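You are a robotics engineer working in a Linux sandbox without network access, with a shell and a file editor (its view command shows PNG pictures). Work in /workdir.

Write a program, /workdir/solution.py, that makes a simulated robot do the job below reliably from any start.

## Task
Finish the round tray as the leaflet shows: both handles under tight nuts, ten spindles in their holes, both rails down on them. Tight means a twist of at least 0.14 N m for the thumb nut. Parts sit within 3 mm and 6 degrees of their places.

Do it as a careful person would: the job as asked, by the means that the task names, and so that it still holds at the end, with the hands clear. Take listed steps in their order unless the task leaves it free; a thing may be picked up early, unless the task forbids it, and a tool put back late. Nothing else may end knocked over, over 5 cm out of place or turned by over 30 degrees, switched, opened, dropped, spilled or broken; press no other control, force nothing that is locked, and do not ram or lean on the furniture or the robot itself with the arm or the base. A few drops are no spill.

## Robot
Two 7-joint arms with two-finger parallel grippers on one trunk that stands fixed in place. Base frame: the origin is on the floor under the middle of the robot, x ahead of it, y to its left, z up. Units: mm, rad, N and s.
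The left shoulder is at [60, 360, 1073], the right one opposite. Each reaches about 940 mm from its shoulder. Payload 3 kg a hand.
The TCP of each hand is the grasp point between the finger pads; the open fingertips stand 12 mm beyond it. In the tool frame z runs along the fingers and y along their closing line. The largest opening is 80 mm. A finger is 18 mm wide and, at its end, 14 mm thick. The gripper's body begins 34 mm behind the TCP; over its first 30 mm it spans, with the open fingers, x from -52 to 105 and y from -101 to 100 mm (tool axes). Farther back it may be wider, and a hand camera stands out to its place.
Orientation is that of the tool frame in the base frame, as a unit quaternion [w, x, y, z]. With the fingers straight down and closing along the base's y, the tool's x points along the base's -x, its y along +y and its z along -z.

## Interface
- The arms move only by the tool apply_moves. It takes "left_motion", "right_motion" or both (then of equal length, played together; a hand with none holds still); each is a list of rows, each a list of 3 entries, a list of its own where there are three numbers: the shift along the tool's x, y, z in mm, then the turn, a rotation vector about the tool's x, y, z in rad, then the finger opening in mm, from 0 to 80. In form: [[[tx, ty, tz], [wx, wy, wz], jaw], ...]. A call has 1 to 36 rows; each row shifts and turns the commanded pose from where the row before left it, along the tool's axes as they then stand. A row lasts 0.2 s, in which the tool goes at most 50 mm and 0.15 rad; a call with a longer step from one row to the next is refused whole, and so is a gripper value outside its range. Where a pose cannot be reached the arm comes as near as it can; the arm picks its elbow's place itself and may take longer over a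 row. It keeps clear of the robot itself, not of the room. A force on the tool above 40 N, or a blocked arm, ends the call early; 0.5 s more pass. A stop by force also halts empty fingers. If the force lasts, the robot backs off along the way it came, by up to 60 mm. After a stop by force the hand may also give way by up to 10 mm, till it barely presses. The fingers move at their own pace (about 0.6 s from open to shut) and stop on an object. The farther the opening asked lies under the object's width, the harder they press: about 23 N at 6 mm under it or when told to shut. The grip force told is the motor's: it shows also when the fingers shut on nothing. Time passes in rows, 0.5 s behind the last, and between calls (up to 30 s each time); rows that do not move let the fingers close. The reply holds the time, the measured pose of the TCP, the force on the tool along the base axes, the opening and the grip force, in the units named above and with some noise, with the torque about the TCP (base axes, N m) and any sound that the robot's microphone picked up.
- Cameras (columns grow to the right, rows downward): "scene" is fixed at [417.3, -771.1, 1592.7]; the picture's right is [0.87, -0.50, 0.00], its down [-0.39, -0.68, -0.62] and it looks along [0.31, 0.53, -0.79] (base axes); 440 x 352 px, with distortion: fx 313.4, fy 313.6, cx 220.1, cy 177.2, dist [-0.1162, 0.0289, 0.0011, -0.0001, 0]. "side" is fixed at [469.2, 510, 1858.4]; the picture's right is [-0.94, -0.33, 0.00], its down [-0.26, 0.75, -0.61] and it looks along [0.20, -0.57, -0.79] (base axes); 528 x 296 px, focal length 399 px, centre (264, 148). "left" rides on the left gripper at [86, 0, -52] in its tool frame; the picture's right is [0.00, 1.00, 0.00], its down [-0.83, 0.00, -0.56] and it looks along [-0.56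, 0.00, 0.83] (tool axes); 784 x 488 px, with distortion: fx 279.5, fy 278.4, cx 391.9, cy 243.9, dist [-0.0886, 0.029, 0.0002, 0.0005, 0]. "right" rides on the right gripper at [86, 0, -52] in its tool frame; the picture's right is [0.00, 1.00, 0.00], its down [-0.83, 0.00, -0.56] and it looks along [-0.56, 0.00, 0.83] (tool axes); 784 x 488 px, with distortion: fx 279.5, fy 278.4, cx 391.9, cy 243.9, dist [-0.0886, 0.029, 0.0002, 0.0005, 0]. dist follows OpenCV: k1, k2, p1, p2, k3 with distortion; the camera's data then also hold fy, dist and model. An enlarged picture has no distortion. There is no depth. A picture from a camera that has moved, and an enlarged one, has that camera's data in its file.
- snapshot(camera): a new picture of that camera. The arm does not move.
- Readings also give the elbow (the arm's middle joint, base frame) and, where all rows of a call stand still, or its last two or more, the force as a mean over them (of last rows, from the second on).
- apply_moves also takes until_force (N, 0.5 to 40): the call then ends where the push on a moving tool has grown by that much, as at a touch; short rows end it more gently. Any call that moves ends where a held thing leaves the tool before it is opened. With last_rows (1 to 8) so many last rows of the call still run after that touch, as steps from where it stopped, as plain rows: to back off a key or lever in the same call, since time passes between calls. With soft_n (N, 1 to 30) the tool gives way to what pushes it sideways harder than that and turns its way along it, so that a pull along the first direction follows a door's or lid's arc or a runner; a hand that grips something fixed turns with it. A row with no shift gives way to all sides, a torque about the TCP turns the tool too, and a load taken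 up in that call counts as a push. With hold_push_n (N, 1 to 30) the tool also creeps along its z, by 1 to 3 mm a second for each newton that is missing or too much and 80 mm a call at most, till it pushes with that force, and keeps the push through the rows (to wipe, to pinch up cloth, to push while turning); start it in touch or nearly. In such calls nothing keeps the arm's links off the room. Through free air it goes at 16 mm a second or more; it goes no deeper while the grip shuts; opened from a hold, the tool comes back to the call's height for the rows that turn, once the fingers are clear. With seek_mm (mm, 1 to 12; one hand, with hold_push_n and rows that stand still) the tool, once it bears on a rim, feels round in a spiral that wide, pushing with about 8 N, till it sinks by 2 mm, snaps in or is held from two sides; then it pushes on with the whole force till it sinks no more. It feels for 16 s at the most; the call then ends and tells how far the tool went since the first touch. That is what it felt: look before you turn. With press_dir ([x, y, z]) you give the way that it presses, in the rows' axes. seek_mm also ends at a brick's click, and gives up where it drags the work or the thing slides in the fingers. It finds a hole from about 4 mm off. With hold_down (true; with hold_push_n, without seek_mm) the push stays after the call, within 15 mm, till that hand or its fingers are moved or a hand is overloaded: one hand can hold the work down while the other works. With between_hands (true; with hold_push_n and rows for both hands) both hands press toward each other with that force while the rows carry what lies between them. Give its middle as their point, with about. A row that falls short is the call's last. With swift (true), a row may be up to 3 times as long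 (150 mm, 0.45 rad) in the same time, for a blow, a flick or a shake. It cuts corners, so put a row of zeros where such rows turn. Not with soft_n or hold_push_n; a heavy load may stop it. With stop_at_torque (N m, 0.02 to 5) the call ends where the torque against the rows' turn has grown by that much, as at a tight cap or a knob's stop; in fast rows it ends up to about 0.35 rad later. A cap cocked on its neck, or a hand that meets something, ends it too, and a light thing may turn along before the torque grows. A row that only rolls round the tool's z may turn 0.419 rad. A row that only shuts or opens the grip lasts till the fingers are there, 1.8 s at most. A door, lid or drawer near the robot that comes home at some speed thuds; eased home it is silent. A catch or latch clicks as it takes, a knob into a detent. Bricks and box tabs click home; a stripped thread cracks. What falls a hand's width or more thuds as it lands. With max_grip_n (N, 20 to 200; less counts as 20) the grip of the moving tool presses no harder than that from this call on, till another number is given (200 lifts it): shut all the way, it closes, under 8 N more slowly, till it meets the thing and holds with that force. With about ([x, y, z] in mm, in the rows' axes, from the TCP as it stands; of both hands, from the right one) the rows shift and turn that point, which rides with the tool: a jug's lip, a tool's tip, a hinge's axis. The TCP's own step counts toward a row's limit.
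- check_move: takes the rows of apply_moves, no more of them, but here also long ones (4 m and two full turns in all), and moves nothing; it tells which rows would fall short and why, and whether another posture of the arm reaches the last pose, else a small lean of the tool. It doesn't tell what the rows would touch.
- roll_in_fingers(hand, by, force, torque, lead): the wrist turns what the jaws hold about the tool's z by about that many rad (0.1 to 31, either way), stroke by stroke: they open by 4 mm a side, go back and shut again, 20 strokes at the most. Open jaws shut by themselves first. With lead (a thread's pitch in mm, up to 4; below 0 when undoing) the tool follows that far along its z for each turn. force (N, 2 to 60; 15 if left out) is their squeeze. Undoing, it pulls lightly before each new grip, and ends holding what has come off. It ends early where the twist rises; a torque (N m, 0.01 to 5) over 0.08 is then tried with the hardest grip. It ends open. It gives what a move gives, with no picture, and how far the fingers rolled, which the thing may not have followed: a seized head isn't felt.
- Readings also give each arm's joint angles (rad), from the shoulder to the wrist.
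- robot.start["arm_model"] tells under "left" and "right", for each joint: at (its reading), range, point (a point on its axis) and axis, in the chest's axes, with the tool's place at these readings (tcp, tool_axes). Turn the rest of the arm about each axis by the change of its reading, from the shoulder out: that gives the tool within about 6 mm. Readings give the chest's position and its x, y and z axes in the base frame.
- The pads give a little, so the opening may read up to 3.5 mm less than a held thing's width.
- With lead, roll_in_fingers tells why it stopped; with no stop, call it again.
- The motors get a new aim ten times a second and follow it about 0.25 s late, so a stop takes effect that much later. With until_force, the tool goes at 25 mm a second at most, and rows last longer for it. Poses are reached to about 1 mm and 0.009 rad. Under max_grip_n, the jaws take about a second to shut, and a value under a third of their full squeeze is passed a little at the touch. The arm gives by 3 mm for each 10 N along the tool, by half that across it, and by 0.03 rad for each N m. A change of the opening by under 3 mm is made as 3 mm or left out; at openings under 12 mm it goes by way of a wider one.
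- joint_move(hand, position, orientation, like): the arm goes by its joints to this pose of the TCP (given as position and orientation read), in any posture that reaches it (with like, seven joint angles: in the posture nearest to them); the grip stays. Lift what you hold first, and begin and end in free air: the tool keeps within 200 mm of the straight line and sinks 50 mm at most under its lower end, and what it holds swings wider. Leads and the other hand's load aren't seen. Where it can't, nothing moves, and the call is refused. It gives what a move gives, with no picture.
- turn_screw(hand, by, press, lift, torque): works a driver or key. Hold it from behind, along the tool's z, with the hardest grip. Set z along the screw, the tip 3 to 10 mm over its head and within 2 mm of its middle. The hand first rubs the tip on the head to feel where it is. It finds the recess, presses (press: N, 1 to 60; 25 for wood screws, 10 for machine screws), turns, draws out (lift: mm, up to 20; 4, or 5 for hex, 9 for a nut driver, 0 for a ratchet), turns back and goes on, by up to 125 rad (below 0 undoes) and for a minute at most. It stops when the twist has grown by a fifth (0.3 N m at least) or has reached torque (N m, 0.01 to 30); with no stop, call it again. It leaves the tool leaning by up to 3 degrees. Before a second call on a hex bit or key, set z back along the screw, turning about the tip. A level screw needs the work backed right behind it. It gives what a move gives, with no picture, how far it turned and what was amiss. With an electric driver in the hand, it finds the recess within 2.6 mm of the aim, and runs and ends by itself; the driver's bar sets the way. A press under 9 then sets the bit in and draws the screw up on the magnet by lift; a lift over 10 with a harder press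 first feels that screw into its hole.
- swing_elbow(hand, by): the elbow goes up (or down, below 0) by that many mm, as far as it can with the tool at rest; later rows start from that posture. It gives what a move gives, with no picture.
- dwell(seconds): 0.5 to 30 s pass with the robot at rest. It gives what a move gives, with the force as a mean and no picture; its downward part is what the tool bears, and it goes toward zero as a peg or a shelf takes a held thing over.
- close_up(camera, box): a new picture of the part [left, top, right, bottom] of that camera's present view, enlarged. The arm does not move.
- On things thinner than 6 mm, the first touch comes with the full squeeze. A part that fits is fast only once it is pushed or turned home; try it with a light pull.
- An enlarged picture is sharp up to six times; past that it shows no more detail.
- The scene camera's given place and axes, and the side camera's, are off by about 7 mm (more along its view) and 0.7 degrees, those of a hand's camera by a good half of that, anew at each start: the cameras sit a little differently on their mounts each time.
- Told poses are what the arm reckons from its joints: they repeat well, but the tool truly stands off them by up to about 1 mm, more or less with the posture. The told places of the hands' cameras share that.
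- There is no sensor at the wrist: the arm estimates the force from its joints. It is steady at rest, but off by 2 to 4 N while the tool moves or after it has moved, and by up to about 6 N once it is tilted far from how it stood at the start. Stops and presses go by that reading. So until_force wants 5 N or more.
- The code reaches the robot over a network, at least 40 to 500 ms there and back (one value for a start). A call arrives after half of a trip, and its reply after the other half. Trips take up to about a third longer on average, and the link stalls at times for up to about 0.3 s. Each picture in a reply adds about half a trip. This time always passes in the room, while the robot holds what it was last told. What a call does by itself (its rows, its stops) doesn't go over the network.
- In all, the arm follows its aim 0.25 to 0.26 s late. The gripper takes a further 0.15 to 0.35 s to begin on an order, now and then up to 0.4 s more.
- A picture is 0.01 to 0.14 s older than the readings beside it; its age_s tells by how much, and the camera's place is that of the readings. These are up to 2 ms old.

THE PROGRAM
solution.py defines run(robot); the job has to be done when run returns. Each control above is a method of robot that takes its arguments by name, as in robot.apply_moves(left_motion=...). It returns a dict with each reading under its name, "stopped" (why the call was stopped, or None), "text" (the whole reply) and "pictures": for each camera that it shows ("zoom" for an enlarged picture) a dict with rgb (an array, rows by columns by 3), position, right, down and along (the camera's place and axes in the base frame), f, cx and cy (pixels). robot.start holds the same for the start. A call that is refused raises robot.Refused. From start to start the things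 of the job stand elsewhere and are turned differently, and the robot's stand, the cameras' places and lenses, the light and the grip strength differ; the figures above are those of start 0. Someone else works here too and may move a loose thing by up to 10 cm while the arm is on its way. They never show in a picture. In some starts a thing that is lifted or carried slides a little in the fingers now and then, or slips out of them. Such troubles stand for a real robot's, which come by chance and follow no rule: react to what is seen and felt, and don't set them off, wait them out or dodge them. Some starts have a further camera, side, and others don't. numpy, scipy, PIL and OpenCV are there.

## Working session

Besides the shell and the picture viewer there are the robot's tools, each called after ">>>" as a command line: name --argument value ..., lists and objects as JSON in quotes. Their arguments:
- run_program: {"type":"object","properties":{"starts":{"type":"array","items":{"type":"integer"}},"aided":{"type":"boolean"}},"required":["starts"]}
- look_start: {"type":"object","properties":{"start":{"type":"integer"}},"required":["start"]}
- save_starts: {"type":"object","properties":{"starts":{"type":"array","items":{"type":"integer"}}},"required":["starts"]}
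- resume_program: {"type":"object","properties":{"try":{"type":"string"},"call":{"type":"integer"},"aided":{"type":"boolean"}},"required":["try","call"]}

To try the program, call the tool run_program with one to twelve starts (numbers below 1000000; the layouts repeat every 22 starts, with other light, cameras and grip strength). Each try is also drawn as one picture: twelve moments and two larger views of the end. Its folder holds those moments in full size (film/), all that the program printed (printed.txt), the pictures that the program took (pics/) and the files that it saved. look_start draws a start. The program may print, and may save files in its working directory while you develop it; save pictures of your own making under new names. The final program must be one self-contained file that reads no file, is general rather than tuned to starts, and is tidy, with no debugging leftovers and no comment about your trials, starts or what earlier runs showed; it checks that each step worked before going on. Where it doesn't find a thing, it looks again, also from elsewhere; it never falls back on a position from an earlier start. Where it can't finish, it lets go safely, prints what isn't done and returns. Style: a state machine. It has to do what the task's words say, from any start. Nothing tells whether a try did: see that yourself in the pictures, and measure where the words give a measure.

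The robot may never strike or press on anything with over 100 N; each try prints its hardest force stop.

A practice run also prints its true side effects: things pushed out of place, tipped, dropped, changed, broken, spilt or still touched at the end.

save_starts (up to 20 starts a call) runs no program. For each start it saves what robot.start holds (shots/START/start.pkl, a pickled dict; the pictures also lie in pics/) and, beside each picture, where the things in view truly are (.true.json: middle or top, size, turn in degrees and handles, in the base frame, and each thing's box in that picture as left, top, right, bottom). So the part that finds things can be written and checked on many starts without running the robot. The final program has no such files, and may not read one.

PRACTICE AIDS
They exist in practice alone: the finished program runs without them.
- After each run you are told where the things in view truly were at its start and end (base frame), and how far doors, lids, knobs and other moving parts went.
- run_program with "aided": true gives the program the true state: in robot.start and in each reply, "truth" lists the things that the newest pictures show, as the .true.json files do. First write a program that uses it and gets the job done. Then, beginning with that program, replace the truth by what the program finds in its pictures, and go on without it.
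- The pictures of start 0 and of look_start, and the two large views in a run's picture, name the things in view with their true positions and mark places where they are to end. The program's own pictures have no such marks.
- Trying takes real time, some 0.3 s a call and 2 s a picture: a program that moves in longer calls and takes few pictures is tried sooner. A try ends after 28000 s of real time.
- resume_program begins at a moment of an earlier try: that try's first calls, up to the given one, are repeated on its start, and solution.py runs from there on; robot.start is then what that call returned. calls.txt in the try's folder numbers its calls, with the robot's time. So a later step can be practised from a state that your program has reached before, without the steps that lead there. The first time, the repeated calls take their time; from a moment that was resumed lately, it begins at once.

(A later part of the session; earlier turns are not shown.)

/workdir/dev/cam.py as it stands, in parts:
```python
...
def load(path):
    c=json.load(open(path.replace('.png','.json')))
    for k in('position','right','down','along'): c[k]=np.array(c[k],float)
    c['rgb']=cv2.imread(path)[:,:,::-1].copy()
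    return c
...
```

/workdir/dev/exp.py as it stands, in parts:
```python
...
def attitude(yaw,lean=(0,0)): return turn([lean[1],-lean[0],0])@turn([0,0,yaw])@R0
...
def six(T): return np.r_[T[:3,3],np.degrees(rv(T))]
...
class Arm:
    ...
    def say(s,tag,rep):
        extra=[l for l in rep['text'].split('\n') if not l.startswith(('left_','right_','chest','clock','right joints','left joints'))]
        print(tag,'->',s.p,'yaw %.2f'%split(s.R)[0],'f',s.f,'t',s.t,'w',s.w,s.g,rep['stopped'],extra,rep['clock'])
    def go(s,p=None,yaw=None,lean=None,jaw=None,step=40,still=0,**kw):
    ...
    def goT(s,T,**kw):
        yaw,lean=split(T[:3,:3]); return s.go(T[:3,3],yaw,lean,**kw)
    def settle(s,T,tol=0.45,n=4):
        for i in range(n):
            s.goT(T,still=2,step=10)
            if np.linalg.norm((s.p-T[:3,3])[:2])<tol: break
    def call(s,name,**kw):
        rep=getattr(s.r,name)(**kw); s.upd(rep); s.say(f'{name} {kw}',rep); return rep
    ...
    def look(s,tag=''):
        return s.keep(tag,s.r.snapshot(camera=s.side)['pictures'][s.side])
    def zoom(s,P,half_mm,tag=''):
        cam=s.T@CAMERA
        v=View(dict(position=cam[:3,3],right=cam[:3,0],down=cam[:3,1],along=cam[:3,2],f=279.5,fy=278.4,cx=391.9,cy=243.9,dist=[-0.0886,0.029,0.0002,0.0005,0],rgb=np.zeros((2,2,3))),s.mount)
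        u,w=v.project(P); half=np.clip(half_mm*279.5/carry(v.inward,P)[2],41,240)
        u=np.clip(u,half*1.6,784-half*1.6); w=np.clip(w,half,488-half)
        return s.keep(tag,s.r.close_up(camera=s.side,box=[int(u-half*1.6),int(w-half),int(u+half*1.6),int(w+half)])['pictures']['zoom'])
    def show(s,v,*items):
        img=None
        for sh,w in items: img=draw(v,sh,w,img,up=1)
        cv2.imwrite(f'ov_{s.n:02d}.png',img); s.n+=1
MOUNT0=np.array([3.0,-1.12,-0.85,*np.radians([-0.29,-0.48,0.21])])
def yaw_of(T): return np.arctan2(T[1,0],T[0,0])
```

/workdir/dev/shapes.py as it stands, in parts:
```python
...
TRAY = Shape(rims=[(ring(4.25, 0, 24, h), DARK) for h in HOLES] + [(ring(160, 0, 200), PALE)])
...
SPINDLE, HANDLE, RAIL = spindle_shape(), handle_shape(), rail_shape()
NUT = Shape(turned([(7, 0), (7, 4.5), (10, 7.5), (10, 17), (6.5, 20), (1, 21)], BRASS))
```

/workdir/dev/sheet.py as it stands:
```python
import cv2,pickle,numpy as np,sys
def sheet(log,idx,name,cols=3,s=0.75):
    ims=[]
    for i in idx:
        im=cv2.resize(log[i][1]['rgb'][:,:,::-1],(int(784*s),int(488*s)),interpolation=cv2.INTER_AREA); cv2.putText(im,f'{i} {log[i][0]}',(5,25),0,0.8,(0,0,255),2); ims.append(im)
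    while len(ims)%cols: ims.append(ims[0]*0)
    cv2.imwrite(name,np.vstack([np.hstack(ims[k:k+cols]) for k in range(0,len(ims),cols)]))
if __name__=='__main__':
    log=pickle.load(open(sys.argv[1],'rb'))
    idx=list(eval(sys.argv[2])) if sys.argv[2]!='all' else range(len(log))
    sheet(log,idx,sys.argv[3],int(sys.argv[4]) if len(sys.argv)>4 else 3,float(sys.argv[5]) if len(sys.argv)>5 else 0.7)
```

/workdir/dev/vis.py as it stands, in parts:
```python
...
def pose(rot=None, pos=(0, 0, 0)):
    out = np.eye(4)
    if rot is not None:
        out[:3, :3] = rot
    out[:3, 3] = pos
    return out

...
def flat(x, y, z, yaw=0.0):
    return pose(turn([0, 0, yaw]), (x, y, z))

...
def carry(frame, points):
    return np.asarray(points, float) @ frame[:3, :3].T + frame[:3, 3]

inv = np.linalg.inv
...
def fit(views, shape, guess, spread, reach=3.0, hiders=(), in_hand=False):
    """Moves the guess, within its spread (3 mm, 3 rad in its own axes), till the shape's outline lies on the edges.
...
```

View /tmp/a.png

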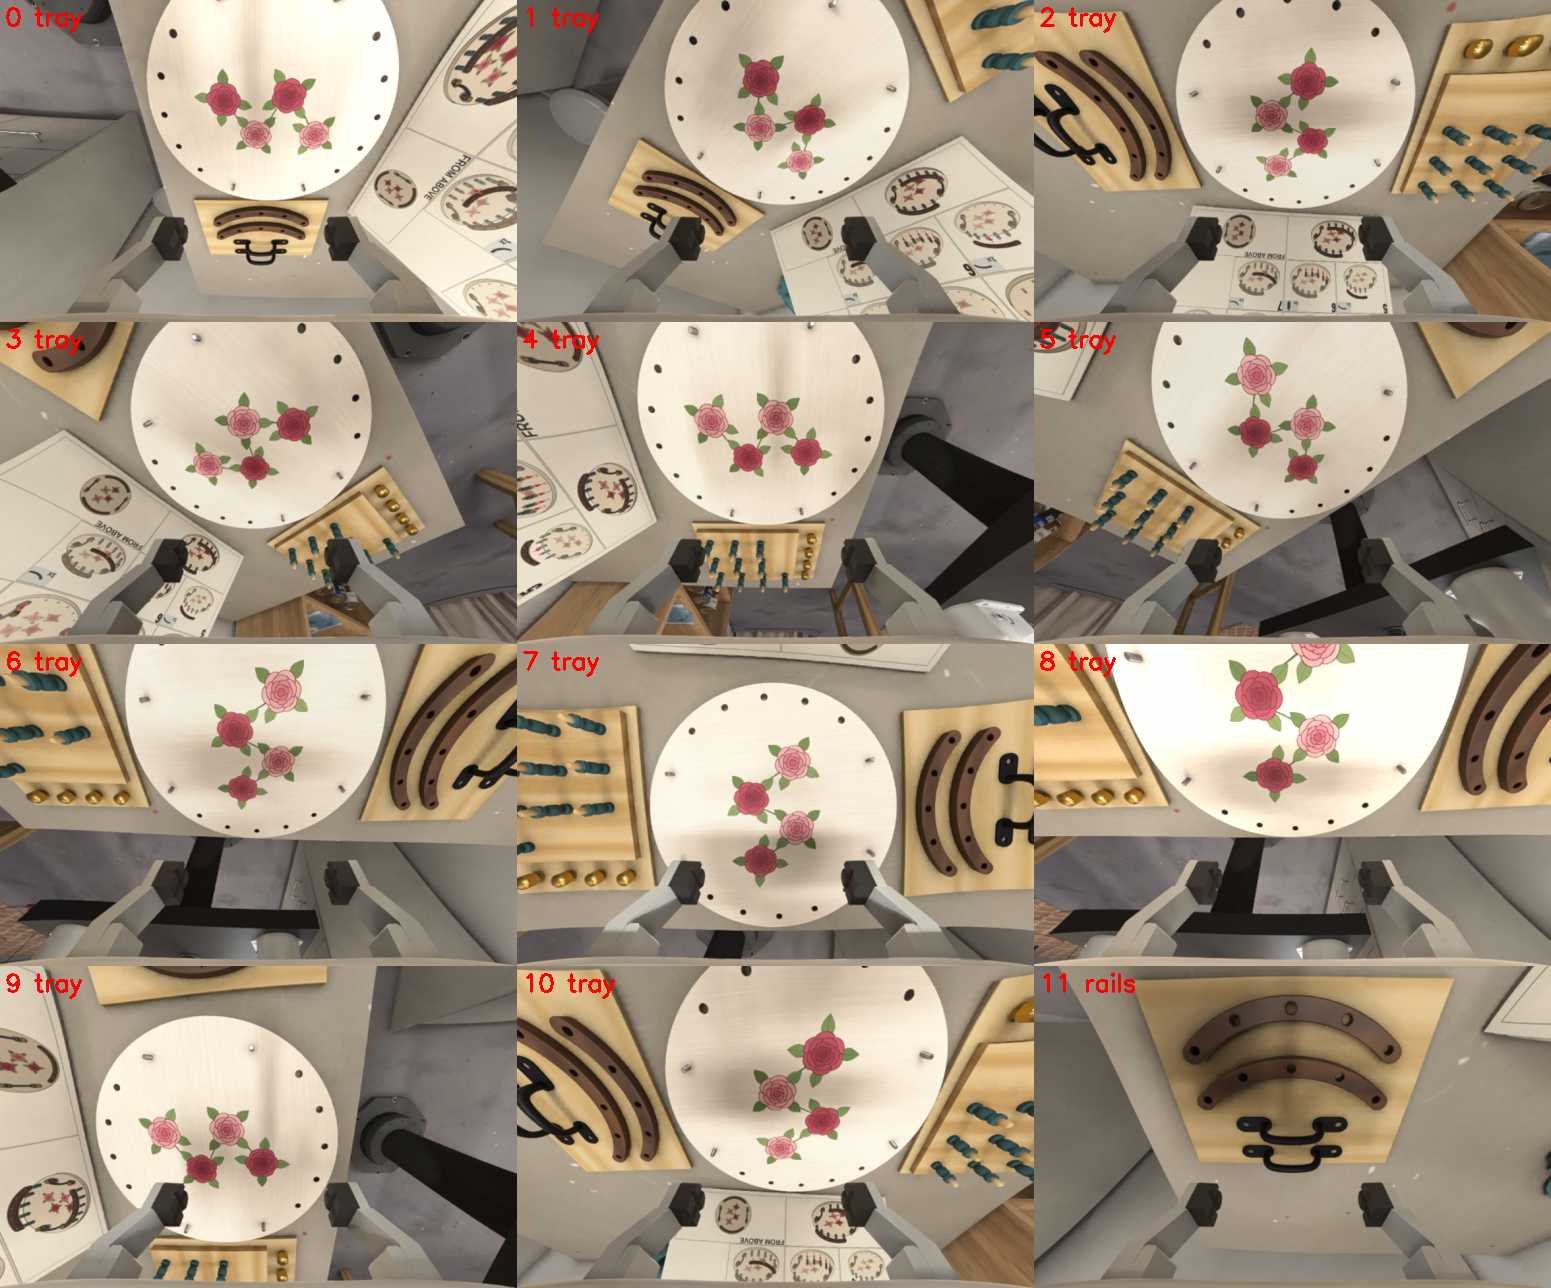

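View /tmp/b.png

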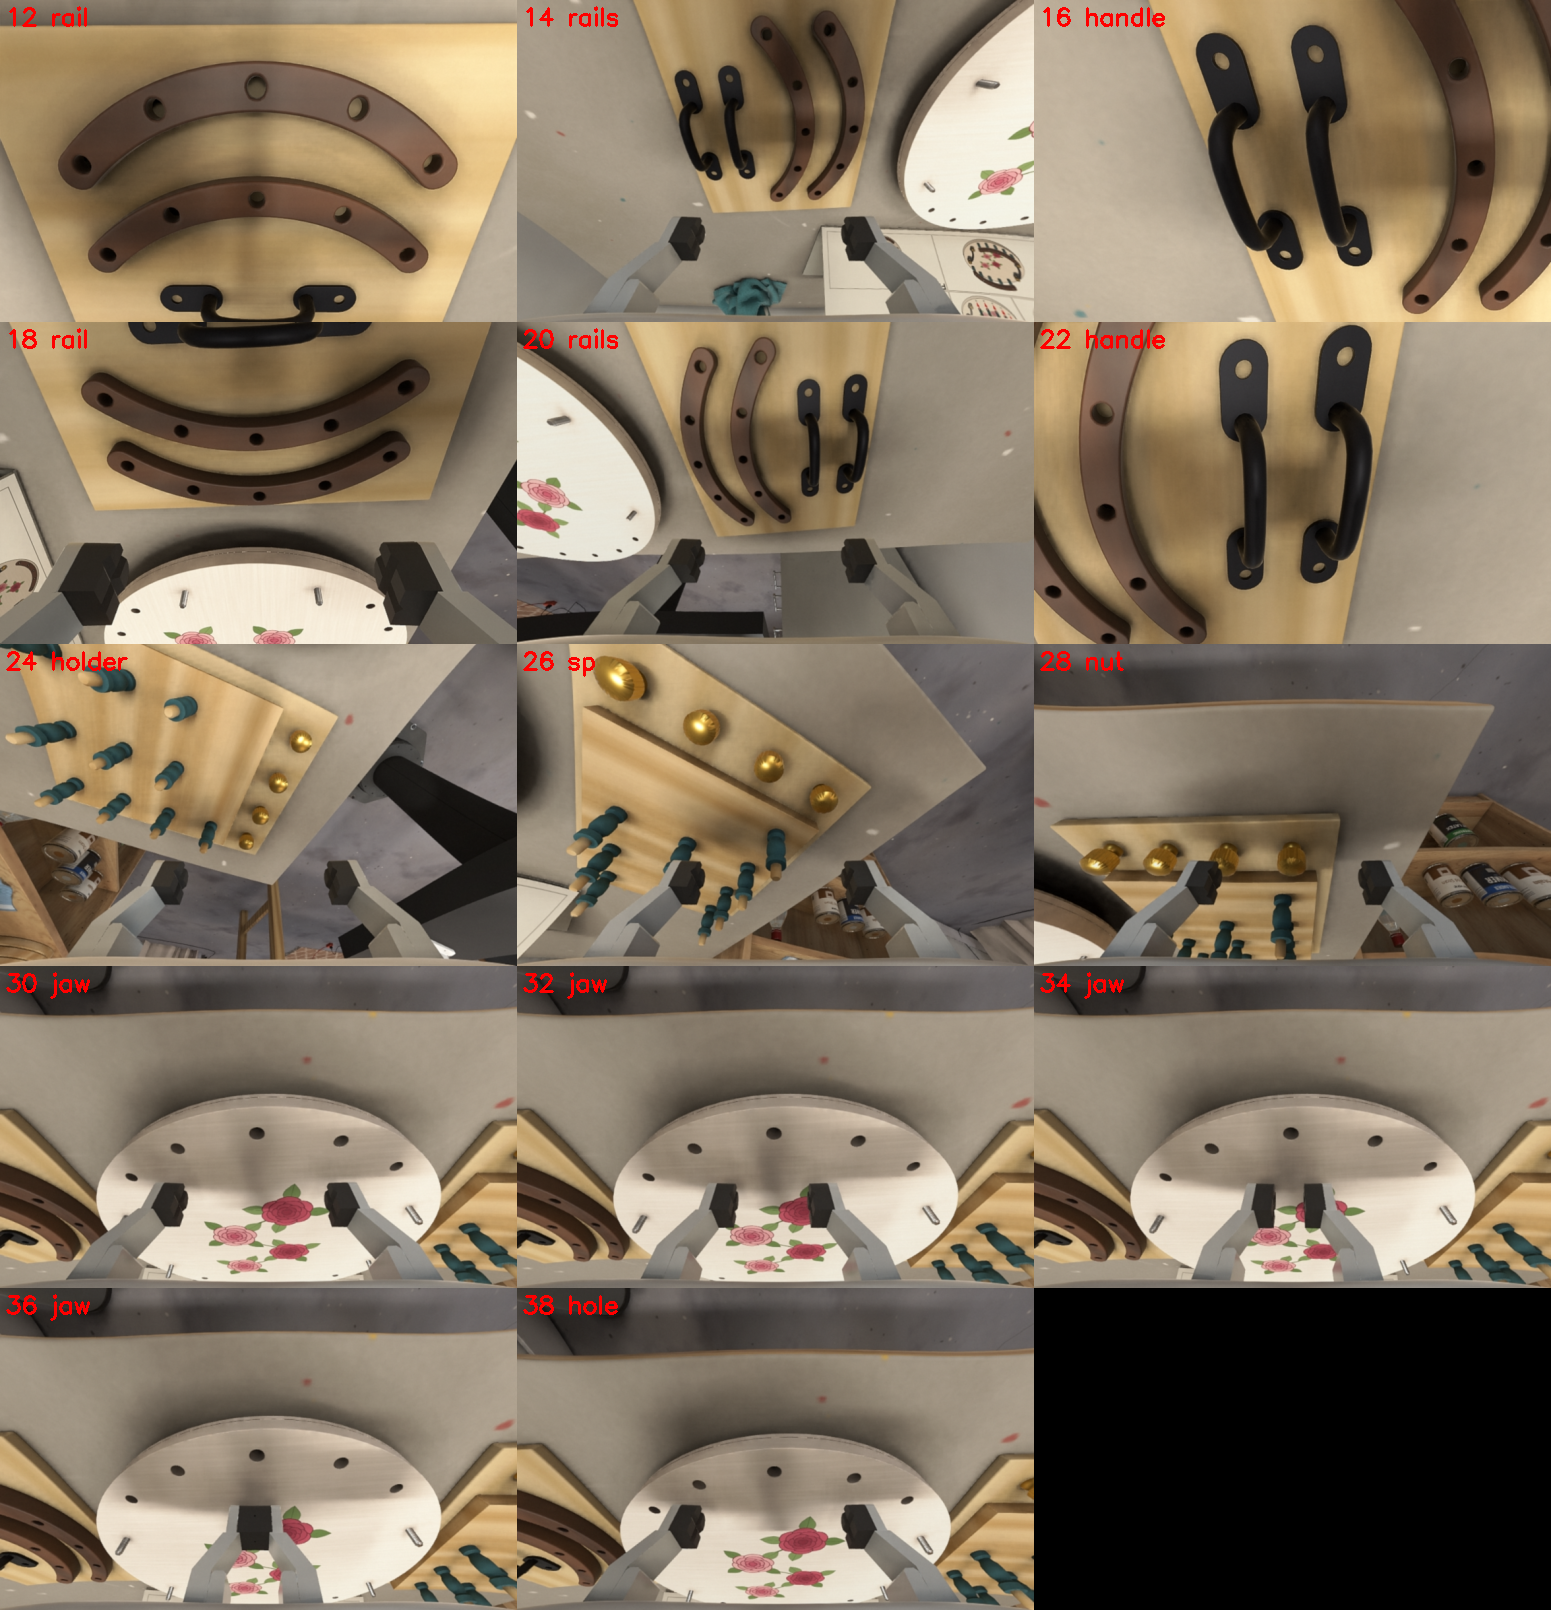

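```bash
cd /workdir; sed -n '/^def run/,$p' runs/009_start0/solution.py; cut -c1-330 runs/009_start0/printed.txt | tail -30; python3 -c "
import json;print(json.dumps(json.load(open('shots/0/pics/000_scene.true.json')))[:1800])"
```

```text
def run(robot):
    R=Arm(robot,'right'); L=Arm(robot,'left'); R.mount=MOUNT0
    L.go([640,60,1000],0)
    R.go([640,-260,1000],0,still=3)
    L.go([640,60,1000],-1.57); L.go([640,40,1000],-1.57,(0,-0.9),still=3)
    L.look('hand'); L.zoom(R.p+[-20,0,40],110,'hand')
    L.go([640,60,1000],-1.57,(0,0)); L.go([400,420,1050],0)
    R.go([680,-260,930],0,still=3)
    v=R.look('tray'); T,sh=fit([v],TRAY,flat(757.6,-255.7,759,0.055),[3,3,2,0,0,.03]); print('tray',six(T),sh)
    R.go([757,-256,779],0,(0,0))
    R.go([757,-256,765],step=1,until_force=6)
    R.go(R.p+[-62,0,0],step=4,hold_push_n=10)
    R.go(R.p+[0,0,20])
    R.go([640,-260,930],0,(0,0),still=3)
    v=R.look('tray'); T,sh=fit([v],TRAY,flat(696,-255.7,759,0.055),[10,10,2,0,0,.1],reach=8); print('tray',six(T),sh); R.show(v,(TRAY,T))
    # handle
    R.go([767,-600,860],0,jaw=30,still=3)
    v=R.look('handle'); H,sh=fit([v],HANDLE,flat(767.5,-600,729.3,0.065),[3,3,1,0,0,.03]); print('handle',six(H),sh)
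    G=pose(attitude(yaw_of(H)),carry(H,[0,0,34]))
    R.settle(flat(0,0,8)@G); R.goT(G,step=5,still=2); R.go(jaw=0,still=2)
    hold=inv(R.T)@H; print('hold',six(hold))
    R.go(R.p+[0,0,60],step=15,still=2)
    R.go(carry(T,[0,122,70]),still=2)
    goal=T@flat(0,122,20)
    R.goT(goal@inv(hold),still=3)
    v=R.look('hover'); z=R.zoom(carry(R.T@hold,[-35,0,10]),45,'hover')
    hold2,sh=fit([v,z],HANDLE,hold,[2,2,1,.05,.05,.01],in_hand=True); print('hold2',six(hold2),six(inv(hold)@hold2),sh)
    T2,sh=fit([v],TRAY,T,[1,1,1,0,0,.01],hiders=[carry(v.tool@hold2,c) for c,_ in HANDLE.solids]); print('tray',six(T2),sh)
    R.show(v,(TRAY,T2),(HANDLE,v.tool@hold2)); R.show(z,(HANDLE,z.tool@hold2))
    R.settle(T2@flat(0,122,17)@inv(hold2))
    R.goT(T2@flat(0,122,-0.7)@inv(hold2),step=1,until_force=6,still=2)
    print('handle at',six(inv(T2)@R.T@hold2))
    R.look('down')
    R.go(jaw=30,still=1); R.go(R.p+[0,0,60],step=15,still=3); R.look('done')
    # nut
    R.go([640,-38,810],0,(0,0),still=3)
    z=R.zoom(np.array([657,-38,740]),30,'nut'); N,sh=fit([z],NUT,flat(657,-38,729.5),[3,3,.3,0,0,0],reach=4); print('nut',six(N),sh); R.show(z,(NUT,N))
    G=pose(attitude(0),carry(N,[0,0,17]))
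    R.settle(flat(0,0,12)@G); R.goT(G,step=5,still=2); R.settle(G); R.go(jaw=0,still=2)
    hold=inv(R.T)@N; print('hold',six(hold))
    R.go(R.p+[0,0,70],step=15,still=2)
    R.go(carry(T2,[-58,122,60]),yaw_of(T2))
    R.go(carry(T2,[-58,122,15+17+10]),still=3)
    v=R.look('hover'); z=R.zoom(R.p+[0,0,-15],25,'hover')
    hold2,sh=fit([z],NUT,hold,[2,2,.3,0.02,0.02,0],in_hand=True); print('hold2',six(hold2),six(inv(hold)@hold2),sh)
    T3,sh=fit([v],TRAY,T2,[1,1,1,0,0,.01]); print('tray',six(T3),sh)
    R.show(z,(NUT,z.tool@hold2))
    off=R.R@hold2[:3,3]
    R.settle(pose(attitude(yaw_of(T3)),carry(T3,[-58,122,17])-off))
    R.go(carry(T3,[-58,122,8])-off,step=0.8,until_force=5,still=2)
    print('nut at',carry(inv(T3),R.p+off))
    R.zoom(R.p+[0,0,-15],25,'on')
    R.call('roll_in_fingers',hand='right',by=0.7,lead=1.0)
    R.zoom(R.p+[0,0,-15],25,'rolled')
r go [ 767.62 -600.26  770.83]  -> [ 767.8 -600.   770.6] yaw 0.07 f [-0.6 -1.1  1.2] t [ 0.09 -0.29  0.03] w 29.9 0.1 None ['stops so far: 1, the hardest at 40 N'] 37.0
r go [ 767.62 -600.26  762.83]  -> [ 767.2 -601.   763.2] yaw 0.07 f [-0.2  1.2  1.5] t [-0.1  -0.16  0.12] w 29.9 0.0 None ['stops so far: 1, the hardest at 40 N'] 38.5
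r go [ 767.41 -600.63  763.02]  -> [ 767.5 -600.9  763.3] yaw 0.06 f [-1.8 -0.6  2.4] t [ 0.1  -0.17  0.13] w 9.4 22.9 None ['stops so far: 1, the hardest at 40 N'] 40.3
hold [  -0.09    0.56   34.47   -0.17 -179.88   -0.17]
r go [ 767.5 -600.9  823.3]  -> [ 767.5 -600.7  823.2] yaw 0.06 f [-1.1 -0.3 -0.7] t [ 0.22 -0.29 -0.08] w 9.4 23.0 None ['stops so far: 1, the hardest at 40 N'] 42.5
r go [ 690.99 -133.32  831.53]  -> [ 690.4 -133.1  830.5] yaw 0.06 f [-0.4  0.6 -0.4] t [-0.04 -0.29 -0.05] w 9.4 23.4 None ['stops so far: 1, the hardest at 40 N'] 46.0
r go [ 690.87 -133.96  816.  ]  -> [ 691.4 -133.9  815.4] yaw 0.06 f [-0.7 -1.5  0.1] t [ 0.2  -0.26  0.05] w 9.4 23.3 None ['stops so far: 1, the hardest at 40 N'] 47.6
hold2 [   0.02    0.34   34.38   -0.12 -179.6     0.31] [-0.11 -0.22  0.09  0.31  0.28 -0.03] 0.8665105386416861
tray [ 697.69 -254.86  761.02    0.      0.      3.38] 0.11188811188811189
r go [ 690.31 -133.3   812.4 ]  -> [ 690.5 -133.   812.6] yaw 0.06 f [-0.6 -0.4  0.6] t [ 0.01 -0.25 -0.01] w 9.4 22.7 None ['stops so far: 1, the hardest at 40 N'] 50.0
r go [ 690.31 -133.3   794.7 ] {'until_force': 6} -> [ 690.3 -133.   794.4] yaw 0.06 f [ 1.1 -0.4  0.9] t [0.1  0.   0.07] w 9.4 22.9 None ['stops so far: 1, the hardest at 40 N'] 54.8
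handle at [  0.05 122.41  -1.     0.18  -0.06  -0.09]
r go [ 690.3  -133.15  794.55]  -> [ 690.3 -133.   794.4] yaw 0.06 f [ 1.  -0.4  1. ] t [ 0.09 -0.05  0.08] w 30.4 0.1 None ['stops so far: 1, the hardest at 40 N'] 56.6
r go [ 690.3 -133.   854.4]  -> [ 690.7 -133.   854.8] yaw 0.06 f [ 0.1 -1.   0.4] t [-0.09 -0.16  0.05] w 30.4 0.1 None ['stops so far: 1, the hardest at 40 N'] 58.8
r go [640. -38. 810.]  -> [639.7 -37.9 809.8] yaw 0.00 f [-0.8 -1.1  1.5] t [ 0.15 -0.34  0.03] w 30.4 0.2 None ['stops so far: 1, the hardest at 40 N'] 61.1
nut [657.68 -32.63 729.7   -0.     0.    -0.  ] 0.9574468085106383
r go [657.68 -32.63 758.7 ]  -> [657.3 -32.4 758.3] yaw 0.00 f [-0.3 -1.2  1.3] t [ 0.29 -0.28  0.07] w 30.4 0.0 None ['stops so far: 1, the hardest at 40 N'] 64.0
r go [657.68 -32.63 746.7 ]  -> [657.7 -32.9 746.7] yaw 0.00 f [ 0.1 -0.6  0.2] t [ 0.13 -0.21  0.07] w 30.4 0.0 None ['stops so far: 1, the hardest at 40 N'] 65.8
r go [657.68 -32.63 746.7 ]  -> [657.8 -32.9 746.9] yaw -0.01 f [-0.6  0.2  1.3] t [ 0.06 -0.32  0.08] w 30.4 0.1 None ['stops so far: 1, the hardest at 40 N'] 67.2
r go [657.74 -32.76 746.8 ]  -> [657.7 -32.9 746.8] yaw -0.01 f [-0.7  0.1  1.3] t [ 0.06 -0.33  0.09] w 19.3 22.8 None ['stops so far: 1, the hardest at 40 N'] 68.9
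hold [ -0.01   0.2   17.1    0.54 179.88   0.36]
r go [657.7 -32.9 816.8]  -> [658.1 -32.9 817. ] yaw -0.01 f [0.4 0.  0. ] t [ 0.12 -0.11  0.07] w 19.3 22.7 None ['stops so far: 1, the hardest at 40 N'] 71.1
r go [ 632.61 -136.49  821.02]  -> [ 633.  -135.8  821. ] yaw 0.06 f [-0.2 -0.4  0.7] t [ 0.15 -0.13 -0.02] w 19.3 23.2 None ['stops so far: 1, the hardest at 40 N'] 73.2
r go [ 632.61 -136.49  803.02]  -> [ 632.7 -136.9  803.6] yaw 0.06 f [-1.1 -1.   0.3] t [ 0.14 -0.18  0.02] w 19.3 22.6 None ['stops so far: 1, the hardest at 40 N'] 75.5
hold2 [   0.35    0.21   16.91   -0.54 -179.85   -0.77] [-0.37  0.01  0.18 -0.26  0.27  0.  ] 0.9479768786127167
tray [ 697.54 -254.82  760.85    0.      0.      3.38] 0.07075471698113207
r go [ 632.78 -136.61  794.76]  -> [ 632.6 -136.8  794.6] yaw 0.06 f [-0.3 -0.7  2. ] t [ 0.13 -0.15  0.19] w 19.3 22.5 None ['stops so far: 1, the hardest at 40 N'] 77.8
r go [ 632.78 -136.61  785.76] {'until_force': 5} -> [ 632.9 -136.9  786.8] yaw 0.06 f [ 0.3 -0.4  0.3] t [ 0.13 -0.05  0.1 ] w 19.3 23.1 None ['stops so far: 1, the hardest at 40 N'] 81.4
nut at [-57.9  121.71   9.04]
roll_in_fingers {'hand': 'right', 'by': 0.7, 'lead': 1.0} -> [ 633.1 -136.5  786.3] yaw -0.63 f [ 0.2 -0.7  1.7] t [ 0.08 -0.24  0.1 ] w 31.3 0.0 None ['stops so far: 1, the hardest at 40 N', 'fingers rolled: 0.698', 'strokes: 1'] 87.8
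{"time_s": 0.0, "things": [{"name": "rose tray board", "centre": [757.0, -256.0, 747.0], "size": [320.0, 320.0, 54.0], "yaw": -87.0, "tilt": 0, "foot_top_z": [720.0, 774.0], "box": [179, 150, 275, 231]}, {"name": "spindle", "centre": [872.0, 112.0, 758.0], "size": [16.0, 16.0, 56.0], "yaw": -89.0, "tilt": 0, "foot_top_z": [730.0, 786.0], "box": [203, 105, 208, 116]}, {"name": "spindle", "centre": [874.0, 47.0, 758.0], "size": [16.0, 16.0, 56.0], "yaw": -89.0, "tilt": 0, "foot_top_z": [730.0, 786.0], "box": [211, 114, 216, 124]}, {"name": "spindle", "centre": [875.0, -18.0, 758.0], "size": [16.0, 16.0, 56.0], "yaw": -89.0, "tilt": 0, "foot_top_z": [730.0, 786.0], "box": [220, 124, 224, 135]}, {"name": "spindle", "centre": [817.0, 111.0, 758.0], "size": [16.0, 16.0, 56.0], "yaw": -89.0, "tilt": 0, "foot_top_z": [730.0, 786.0], "box": [191, 110, 196, 120]}, {"name": "spindle", "centre": [819.0, 46.0, 758.0], "size": [16.0, 16.0, 56.0], "yaw": -89.0, "tilt": 0, "foot_top_z": [730.0, 786.0], "box": [199, 119, 203, 130]}, {"name": "spindle", "centre": [820.0, -19.0, 758.0], "size": [16.0, 16.0, 56.0], "yaw": -89.0, "tilt": 0, "foot_top_z": [730.0, 786.0], "box": [208, 130, 212, 140]}, {"name": "spindle", "centre": [762.0, 109.0, 758.0], "size": [16.0, 16.0, 56.0], "yaw": -89.0, "tilt": 0, "foot_top_z": [730.0, 786.0], "box": [179, 114, 183, 125]}, {"name": "spindle", "centre": [764.0, 44.0, 758.0], "size": [16.0, 16.0, 56.0], "yaw": -89.0, "tilt": 0, "foot_top_z": [730.0, 786.0], "box": [187, 125, 191, 135]}, {"name": "spindle", "centre": [765.0, -21.0, 758.0], "size": [16.0, 16.0, 56.0], "yaw": -89.0, "tilt": 0, "foot_top_z": [730.0, 786.0], "box": [195, 135, 199, 146]}, {"name": "spindle", "centre": [707.0, 108.0, 758.0], "size": [16.0, 16.0, 56.0], "yaw": -89.0, "tilt": 0,
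```

```bash
cd /workdir; cat >> dev/exp.py <<'EOF'
def truth(rep,name): return [t for t in rep.get('truth',[]) if name in t['name']]
def tell(R,name):
    print('   truth',[(t['centre'],t['yaw'],t['tilt']) for t in truth(R.rep,name)])
def sure(v,shape,guess,spread,reach=3,**kw):
    T,sh=fit(v,shape,guess,spread,reach=reach,**kw); print('   fit',six(T),'%.2f'%sh)
    if sh<0.5: raise RuntimeError('bad fit')
    return T
EOF
sed -i "s/        print(tag,'->'/        extra=[e for e in extra if not e.startswith('stopped in')]\n        print(tag,'->'/; s/rep\['stopped'\],extra/(rep['stopped'] or '')[:110],extra/" dev/exp.py
cat > dev/p2.py <<'EOF'
def run(robot):
    R=Arm(robot,'right'); L=Arm(robot,'left'); R.mount=MOUNT0
    L.go([400,420,1050],0)
    R.go([680,-260,930],0,still=3)
    T=sure([R.look('tray')],TRAY,flat(757.6,-255.7,759,0.055),[3,3,2,0,0,.03])
    for y,side in ((-600,1),(-645,-1)):
        R.go([767,y,860],0,jaw=30,still=3)
        H=sure([R.look('handle')],HANDLE,flat(767.5 if side>0 else 770,y,729.3,0.065),[3,3,1,0,0,.03])
        G=pose(attitude(yaw_of(H)),carry(H,[0,0,34]))
        R.goT(flat(0,0,8)@G); R.goT(G,step=5,still=2); R.go(jaw=0,still=2)
        hold=inv(R.T)@H
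        R.go(R.p+[0,0,60],step=15)
        R.go(carry(T,[0,122*side,70]))
        R.goT(T@flat(0,122*side,20)@inv(hold),still=3)
        v=R.look('hover')
        hold=sure([v],HANDLE,hold,[2,2,1,.05,.05,.01],in_hand=True)
        T=sure([v],TRAY,T,[1,1,.3,0,0,.01],hiders=[carry(v.tool@hold,c) for c,_ in HANDLE.solids])
        R.settle(T@flat(0,122*side,17)@inv(hold))
        R.goT(T@flat(0,122*side,1.0)@inv(hold),step=1.5,until_force=6,still=2)
        print('handle at',six(inv(T)@R.T@hold))
        R.look('down'); tell(R,'tray'); tell(R,'handle')
        if side<0:
            for k in range(3):
                R.go(R.ap+[-20,0,0],step=3,still=2); tell(R,'tray'); tell(R,'handle')
            T=R.T@hold@inv(flat(0,122*side,1.0)); T=flat(T[0,3],T[1,3],759,yaw_of(T))
            R.look('dragged')
        R.go(jaw=30,still=1); R.go(R.p+[0,0,70],step=15)
    R.go([620,-260,930],0,still=3)
    t=truth(R.rep,'tray')[0]
    v=R.look('tray'); print('expected',six(T))
    T=sure([v],TRAY,flat(*t['centre'][:2],759,np.radians(t['yaw']+90)),[3,3,2,0,0,.03])
    R.go([640,-38,810],0,(0,0),still=3)
    z=R.zoom(np.array([657,-33,740]),30,'nut'); N=sure([z],NUT,flat(657,-33,729.5),[3,3,.3,0,0,0],reach=4)
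    G=pose(attitude(0),carry(N,[0,0,17]))
    R.goT(flat(0,0,12)@G); R.goT(G,step=5,still=2); R.go(jaw=0,still=2)
    hold=inv(R.T)@N
    R.go(R.p+[0,0,70],step=15)
    R.go(carry(T,[-58,122,60]),yaw_of(T))
    R.go(carry(T,[-58,122,15+17+10]),still=3)
    v=R.look('hover'); z=R.zoom(R.p+[0,0,-15],25,'hover')
    hold=sure([z],NUT,hold,[2,2,.3,0.02,0.02,0],in_hand=True)
    T=sure([v],TRAY,T,[1,1,.3,0,0,.01]); R.show(v,(TRAY,T))
    off=R.R@hold[:3,3]
    R.settle(pose(attitude(yaw_of(T)),carry(T,[-58,122,17])-off))
    R.zoom(R.p+[0,0,-15],25,'above')
    for h in (15,14,13,12,11,10):
        rep=R.go(carry(T,[-58,122,h])-off,step=0.5,until_force=5,still=2)
        print('nut at',carry(inv(T),R.p+off))
        if rep['stopped'] or R.f[2]>5: break
    R.zoom(R.p+[0,0,-15],25,'on')
    R.call('roll_in_fingers',hand='right',by=0.7,lead=1.0); tell(R,'nut')
    R.zoom(R.p+[0,0,-15],25,'rolled')
    R.call('roll_in_fingers',hand='right',by=6.3,lead=1.0); tell(R,'nut')
    R.zoom(R.p+[0,0,-15],25,'rolled')
EOF
cat dev/vis.py dev/shapes.py dev/exp.py dev/p2.py > solution.py; python3 -c "import solution"
```

```text
(no output)
```

>>> run_program --starts '[0]' --aided true

```text
start 0: the program ran to its end; ended at 122 s after 63 calls; force stops 0; side effects: gt handle0 is still touched; picture: runs/011_start0/film.png
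truly, at the start (base frame, mm): rose tray board middle [757.0, -256.0, 747.0], turned -87.0 degrees; spindle middle [872.0, 112.0, 758.0], turned -89.0 degrees; spindle middle [874.0, 47.0, 758.0], turned -89.0 degrees; spindle middle [875.0, -18.0, 758.0], turned -89.0 degrees; spindle middle [817.0, 111.0, 758.0], turned -89.0 degrees; spindle middle [819.0, 46.0, 758.0], turned -89.0 degrees; spindle middle [820.0, -19.0, 758.0], turned -89.0 degrees; spindle middle [762.0, 109.0, 758.0], turned -89.0 degrees; spindle middle [764.0, 44.0, 758.0], turned -89.0 degrees; spindle middle [765.0, -21.0, 758.0], turned -89.0 degrees; spindle middle [707.0, 108.0, 758.0], turned -89.0 degrees; curved rail middle [760.0, -493.0, 736.0], turned 4.0 degrees; bow handle middle [767.0, -600.0, 748.0], turned -86.0 degrees; curved rail middle [764.0, -545.0, 736.0], turned 4.0 degrees; bow handle middle [770.0, -645.0, 748.0], turned -86.0 degrees; thumb nut middle [654.0, 117.0, 739.0], turned 1.0 degrees
truly, at the end (base frame, mm): rose tray board middle [712.0, -262.0, 747.0], turned -93.0 degrees; spindle middle [872.0, 112.0, 758.0], turned -89.0 degrees; spindle middle [874.0, 47.0, 758.0], turned -89.0 degrees; spindle middle [875.0, -18.0, 758.0], turned -89.0 degrees; spindle middle [817.0, 111.0, 758.0], turned -89.0 degrees; spindle middle [819.0, 46.0, 758.0], turned -89.0 degrees; spindle middle [820.0, -19.0, 758.0], turned -89.0 degrees; spindle middle [762.0, 109.0, 758.0], turned -89.0 degrees; spindle middle [764.0, 44.0, 758.0], turned -89.0 degrees; spindle middle [765.0, -21.0, 758.0], turned -89.0 degrees; spindle middle [707.0, 108.0, 758.0], turned -89.0 degrees; curved rail middle [760.0, -493.0, 736.0], turned 4.0 degrees; bow handle middle [720.0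, -142.0, 780.0], turned -93.0 degrees; curved rail middle [764.0, -545.0, 736.0], turned 4.0 degrees; bow handle middle [705.0, -383.0, 779.0], turned -92.0 degrees; thumb nut middle [654.0, 117.0, 739.0], turned 1.0 degrees
57.9 -33.4 746.7] yaw 0.00 f [-0.7 -0.1  1.9] t [ 0.05 -0.25  0.01] w 19.3 23.1  [] 77.2
r go [657.9 -33.4 816.7]  -> [658.1 -32.8 817.1] yaw 0.00 f [-0.2  0.2  0.3] t [ 0.05 -0.16 -0.08] w 19.3 23.5  [] 78.9
r go [ 655.21 -132.44  819.77]  -> [ 654.7 -131.3  819.8] yaw -0.02 f [-0.8  0.4  0.8] t [ 0.03 -0.36  0.09] w 19.3 23.4  [] 80.3
r go [ 655.21 -132.44  801.77]  -> [ 655.  -132.5  801.9] yaw -0.02 f [-0.2 -1.2  0.9] t [ 0.12 -0.23  0.07] w 19.3 22.9  [] 81.8
   fit [   0.91    0.32   16.84    0.18 -179.61   -0.06] 0.99
   fit [ 709.84 -255.56  759.79   -0.     -0.     -1.61] 0.94
r go [ 656.19 -132.25  793.63]  -> [ 656.6 -132.2  792.9] yaw -0.03 f [ 0.1 -1.5  1.2] t [ 0.1  -0.17  0.03] w 19.3 23.4  [] 84.2
r go [ 656.19 -132.25  791.63] {'until_force': 5} -> [ 656.7 -132.3  791.8] yaw -0.03 f [-1.8 -1.3  1.6] t [ 0.11 -0.4   0.09] w 19.3 23.2  [] 86.5
nut at [-57.49 121.97  15.17]
r go [ 656.19 -132.25  790.63] {'until_force': 5} -> [ 655.1 -132.6  791.1] yaw -0.03 f [-0.1 -1.4  0.2] t [ 0.19 -0.18  0.08] w 19.3 23.4  [] 88.3
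nut at [-59.08 121.62  14.47]
r go [ 656.19 -132.25  789.63] {'until_force': 5} -> [ 656.  -132.5  789.2] yaw -0.03 f [-2.1 -0.4  0.8] t [ 0.08 -0.18  0.02] w 19.3 23.1  [] 90.1
nut at [-58.18 121.75  12.57]
r go [ 656.19 -132.25  788.63] {'until_force': 5} -> [ 655.9 -132.3  788. ] yaw -0.03 f [-0.2 -1.1  1.2] t [ 0.16 -0.21  0.05] w 19.3 23.1  [] 91.7
nut at [-58.29 121.95  11.37]
r go [ 656.19 -132.25  787.63] {'until_force': 5} -> [ 655.9 -132.3  788. ] yaw -0.03 f [ 0.  -1.1  1.2] t [ 0.16 -0.22  0.05] w 19.3 22.9  [] 93.2
nut at [-58.29 121.95  11.37]
r go [ 656.19 -132.25  786.63] {'until_force': 5} -> [ 656.1 -132.1  786.8] yaw -0.03 f [ 0.  -1.4  0.5] t [ 0.11 -0.14  0.02] w 19.3 22.8 stopped in row 3 (right hand): the force on the tool changed by as much as was asked; the commanded pose now l [] 94.7
nut at [-58.09 122.15  10.17]
roll_in_fingers {'hand': 'right', 'by': 0.7, 'lead': 1.0} -> [ 656.1 -132.3  786.7] yaw -0.73 f [-0.5 -1.5  1.6] t [ 0.24 -0.15 -0.1 ] w 31.3 0.0  ['fingers rolled: 0.698', 'strokes: 1'] 101.0
   truth [([654.0, 117.0, 739.0], 1.0, 0)]
roll_in_fingers {'hand': 'right', 'by': 6.3, 'lead': 1.0} -> [ 656.2 -130.7  788.5] yaw -1.39 f [-0.9  0.4  1.2] t [ 0.15 -0.24  0.05] w 31.1 0.0 it turns too hard, or the strokes slip, at about 0.41 N m ['fingers rolled: 0.698', 'strokes: 3', 'stopped: it turns too hard, or the strokes slip, at about 0.41 N m'] 121.0
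   truth [([654.0, 117.0, 739.0], 1.0, 0)]
```

```bash
cd /workdir; cut -c1-230 runs/011_start0/printed.txt | head -62; python3 dev/sheet.py runs/011_start0/log_right.pkl all /tmp/a.png 4 0.55
```

```text
l go [ 400.  420. 1050.]  -> [ 400.7  419.6 1049.6] yaw 0.00 f [-2.7 -0.4 -1.3] t [ 0.01 -0.16 -0.13] w 79.9 0.1  [] 3.2
r go [ 680. -260.  930.]  -> [ 680.  -260.   929.8] yaw -0.00 f [-0.3 -1.1  0.2] t [ 0.06 -0.14  0.04] w 79.9 0.0  [] 6.2
   fit [ 757.56 -255.8   759.88   -0.     -0.      3.16] 1.00
r go [ 767. -600.  860.]  -> [ 767.8 -600.   860.7] yaw 0.00 f [-0.4 -0.7  0. ] t [ 0.22 -0.27  0.09] w 29.9 0.1  [] 9.8
   fit [ 767.59 -600.21  728.65   -0.      0.      3.78] 0.95
r go [ 767.59 -600.21  770.65]  -> [ 768.2 -599.8  771.4] yaw 0.07 f [-0.7 -0.8  0.4] t [ 0.09 -0.15  0.06] w 29.9 0.1  [] 11.7
r go [ 767.59 -600.21  762.65]  -> [ 767.9 -600.3  762.3] yaw 0.07 f [-0.1 -1.3  1.1] t [ 0.21 -0.18  0.09] w 29.9 0.0  [] 13.2
r go [ 767.75 -600.26  762.48]  -> [ 767.9 -600.3  762.3] yaw 0.07 f [-0.5 -1.1  2.1] t [ 0.23 -0.03  0.08] w 9.5 22.9  [] 15.0
r go [ 767.9 -600.3  822.3]  -> [ 767.6 -600.1  823.2] yaw 0.07 f [-0.9  0.1 -0.1] t [ 0.01 -0.36  0.05] w 9.5 23.4  [] 16.5
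r go [ 750.83 -133.99  829.88]  -> [ 750.4 -133.4  830.7] yaw 0.06 f [ 0.7 -1.3 -0.7] t [0.13 0.   0.04] w 9.5 22.9  [] 19.7
r go [ 751.14 -134.08  813.53]  -> [ 751.1 -133.4  813.6] yaw 0.06 f [-1.6 -0.7 -1.1] t [ 0.11 -0.29 -0.05] w 9.5 23.4  [] 21.3
   fit [ -0.02   0.13  33.21   0.1  179.21   0.26] 0.80
   fit [ 757.1  -255.97  759.73    0.     -0.      3.19] 1.00
r go [ 750.76 -134.36  809.94]  -> [ 751.  -134.5  809.8] yaw 0.06 f [ 0.3 -0.8  1.2] t [ 0.16 -0.11  0.01] w 9.5 23.1  [] 23.1
r go [ 750.76 -134.36  793.94] {'until_force': 6} -> [ 750.8 -134.3  795.5] yaw 0.06 f [-0.5 -1.2  1. ] t [ 0.14 -0.22  0.08] w 9.5 22.6  [] 26.5
handle at [  0.03 121.91   2.56  -0.26   0.02   0.08]
   truth [([757.0, -256.0, 747.0], -87.0, 0)]
   truth [([750.0, -134.0, 781.0], -87.0, 1), ([770.0, -645.0, 748.0], -86.0, 0)]
r go [ 750.78 -134.33  794.72]  -> [ 751.1 -134.2  794.5] yaw 0.06 f [-0.7 -0.2  0.5] t [ 0.06 -0.25  0.08] w 29.5 0.1  [] 28.3
r go [ 751.1 -134.2  864.5]  -> [ 750.4 -134.3  864.7] yaw 0.06 f [-0.1 -0.3  0. ] t [ 0.17 -0.23  0.09] w 29.5 0.1  [] 30.0
r go [ 767. -645.  860.]  -> [ 767.3 -645.2  858.9] yaw 0.00 f [-0.7 -0.7  0.3] t [ 0.03 -0.22  0.02] w 29.5 0.1  [] 34.0
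   fit [ 770.35 -645.14  728.77   -0.     -0.      3.79] 0.94
r go [ 770.35 -645.14  770.77]  -> [ 770.5 -645.6  770.8] yaw 0.06 f [-0.7 -0.3  1.1] t [ 0.14 -0.34  0.07] w 29.5 0.1  [] 36.0
r go [ 770.35 -645.14  762.77]  -> [ 769.9 -644.8  762.1] yaw 0.06 f [-0.9 -1.1  0.7] t [ 0.23 -0.43 -0.02] w 29.5 0.1  [] 37.5
r go [ 770.12 -644.97  762.44]  -> [ 770.  -644.8  762.4] yaw 0.06 f [-0.6 -1.5  1.3] t [ 0.28 -0.43 -0.03] w 9.5 23.2  [] 39.3
r go [ 770.  -644.8  822.4]  -> [ 769.8 -644.8  822.1] yaw 0.06 f [-1.7 -1.  -0.4] t [ 0.24 -0.35 -0.14] w 9.5 22.9  [] 40.8
r go [ 763.88 -377.78  829.73]  -> [ 763.2 -378.9  830.2] yaw 0.06 f [-0.9 -1.1 -0.7] t [ 0.21 -0.29 -0.01] w 9.5 22.8  [] 43.0
r go [ 763.54 -377.43  813.36]  -> [ 763.6 -377.3  813.7] yaw 0.06 f [-1.  -0.4  0.4] t [ 0.06 -0.22  0.07] w 9.5 22.6  [] 44.6
   fit [  -0.18    0.1    33.73   -0.06 -179.49   -0.1 ] 0.87
   fit [ 757.36 -255.69  759.67   -0.     -0.      3.12] 0.96
r go [ 763.54 -377.68  810.41]  -> [ 763.  -377.5  810.8] yaw 0.06 f [-1.1 -0.9 -0.3] t [ 0.1  -0.22 -0.03] w 9.5 23.1  [] 46.4
r go [ 763.54 -377.68  810.41]  -> [ 763.  -377.5  810.8] yaw 0.06 f [-1.1 -1.  -0.2] t [ 0.1  -0.22 -0.02] w 9.5 23.1  [] 47.8
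r go [ 763.54 -377.68  810.41]  -> [ 764.  -378.1  810.4] yaw 0.06 f [-0.8 -1.5  1.1] t [ 0.15 -0.17  0.  ] w 9.5 23.0  [] 49.2
r go [ 763.54 -377.68  810.41]  -> [ 764.  -378.1  810.4] yaw 0.06 f [-0.8 -1.5  1.1] t [ 0.15 -0.17 -0.01] w 9.5 22.8  [] 50.5
r go [ 763.54 -377.68  794.41] {'until_force': 6} -> [ 764.1 -377.8  793.9] yaw 0.06 f [-0.8 -1.1 -0.3] t [ 0.19 -0.24  0.07] w 9.5 23.3  [] 53.9
handle at [   0.52 -122.13    0.49    0.04    0.04    0.12]
   truth [([757.0, -256.0, 747.0], -87.0, 0)]
   truth [([750.0, -134.0, 779.0], -87.0, 0), ([764.0, -378.0, 780.0], -87.0, 0)]
r go [ 743.82 -377.74  794.15]  -> [ 744.4 -377.8  794.6] yaw 0.04 f [ 3.4 -1.4  2.5] t [ 0.12 -0.16 -0.35] w 9.7 23.0  [] 56.9
   truth [([746.0, -256.0, 747.0], -90.0, 0)]
   truth [([746.0, -134.0, 779.0], -90.0, 0), ([745.0, -378.0, 781.0], -89.0, 1)]
r go [ 724.11 -377.77  794.38]  -> [ 723.7 -377.7  793.9] yaw 0.04 f [ 2.9 -0.2  2.4] t [ 0.08 -0.22 -0.29] w 9.9 22.8  [] 59.5
   truth [([728.0, -256.0, 747.0], -91.0, 0)]
   truth [([732.0, -134.0, 779.0], -91.0, 0), ([724.0, -378.0, 780.0], -90.0, 1)]
r go [ 703.91 -377.73  794.14]  -> [ 704.  -377.9  793.9] yaw 0.04 f [ 5.1 -0.7  2. ] t [ 0.25 -0.13 -0.36] w 10.1 22.8  [] 62.0
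   truth [([709.0, -256.0, 747.0], -92.0, 0)]
   truth [([714.0, -135.0, 779.0], -92.0, 0), ([705.0, -378.0, 780.0], -91.0, 0)]
r go [ 703.95 -377.82  794.02]  -> [ 703.9 -378.   793.8] yaw 0.03 f [ 0.1 -0.4 -0.1] t [ 0.25 -0.29  0.02] w 29.9 0.1  [] 64.8
r go [ 703.9 -378.   863.8]  -> [ 703.  -377.7  863. ] yaw 0.05 f [-0.5 -0.7  1.8] t [ 0.19 -0.36 -0.1 ] w 29.9 0.0  [] 66.6
r go [ 620. -260.  930.]  -> [ 619.3 -260.6  929.8] yaw 0.01 f [ 0.  -1.1  0.4] t [ 0.22 -0.25 -0.06] w 29.9 0.0  [] 68.8
expected [ 699.69 -255.81  759.      0.      0.      2.33]
   fit [ 709.99 -255.92  759.77    0.     -0.     -1.51] 0.97
r go [640. -38. 810.]  -> [638.3 -37.7 810.2] yaw 0.00 f [-0.2 -0.2  0.9] t [ 0.   -0.22  0.11] w 29.9 0.1  [] 72.0
   fit [657.7  -32.5  729.73  -0.     0.    -0.  ] 0.92
r go [657.7  -32.5  758.73]  -> [657.4 -32.6 758.9] yaw 0.00 f [ 0.4 -0.8  1.6] t [ 0.17 -0.11 -0.06] w 29.9 0.1  [] 73.6
r go [657.7  -32.5  746.73]  -> [657.9 -33.4 746.6] yaw 0.00 f [-0.4 -0.2  1.9] t [ 0.06 -0.22  0.03] w 29.9 0.1  [] 75.4
r go [657.8  -32.95 746.67]  -> [657.9 -33.4 746.7] yaw 0.00 f [-0.7 -0.1  1.9] t [ 0.05 -0.25  0.01] w 19.3 23.1  [] 77.2
r go [657.9 -33.4 816.7]  -> [658.1 -32.8 817.1] yaw 0.00 f [-0.2  0.2  0.3] t [ 0.05 -0.16 -0.08] w 19.3 23.5  [] 78.9
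r go [ 655.21 -132.44  819.77]  -> [ 654.7 -131.3  819.8] yaw -0.02 f [-0.8  0.4  0.8] t [ 0.03 -0.36  0.09] w 19.3 23.4  [] 80.3
r go [ 655.21 -132.44  801.77]  -> [ 655.  -132.5  801.9] yaw -0.02 f [-0.2 -1.2  0.9] t [ 0.12 -0.23  0.07] w 19.3 22.9  [] 81.8
   fit [   0.91    0.32   16.84    0.18 -179.61   -0.06] 0.99
   fit [ 709.84 -255.56  759.79   -0.     -0.     -1.61] 0.94
```

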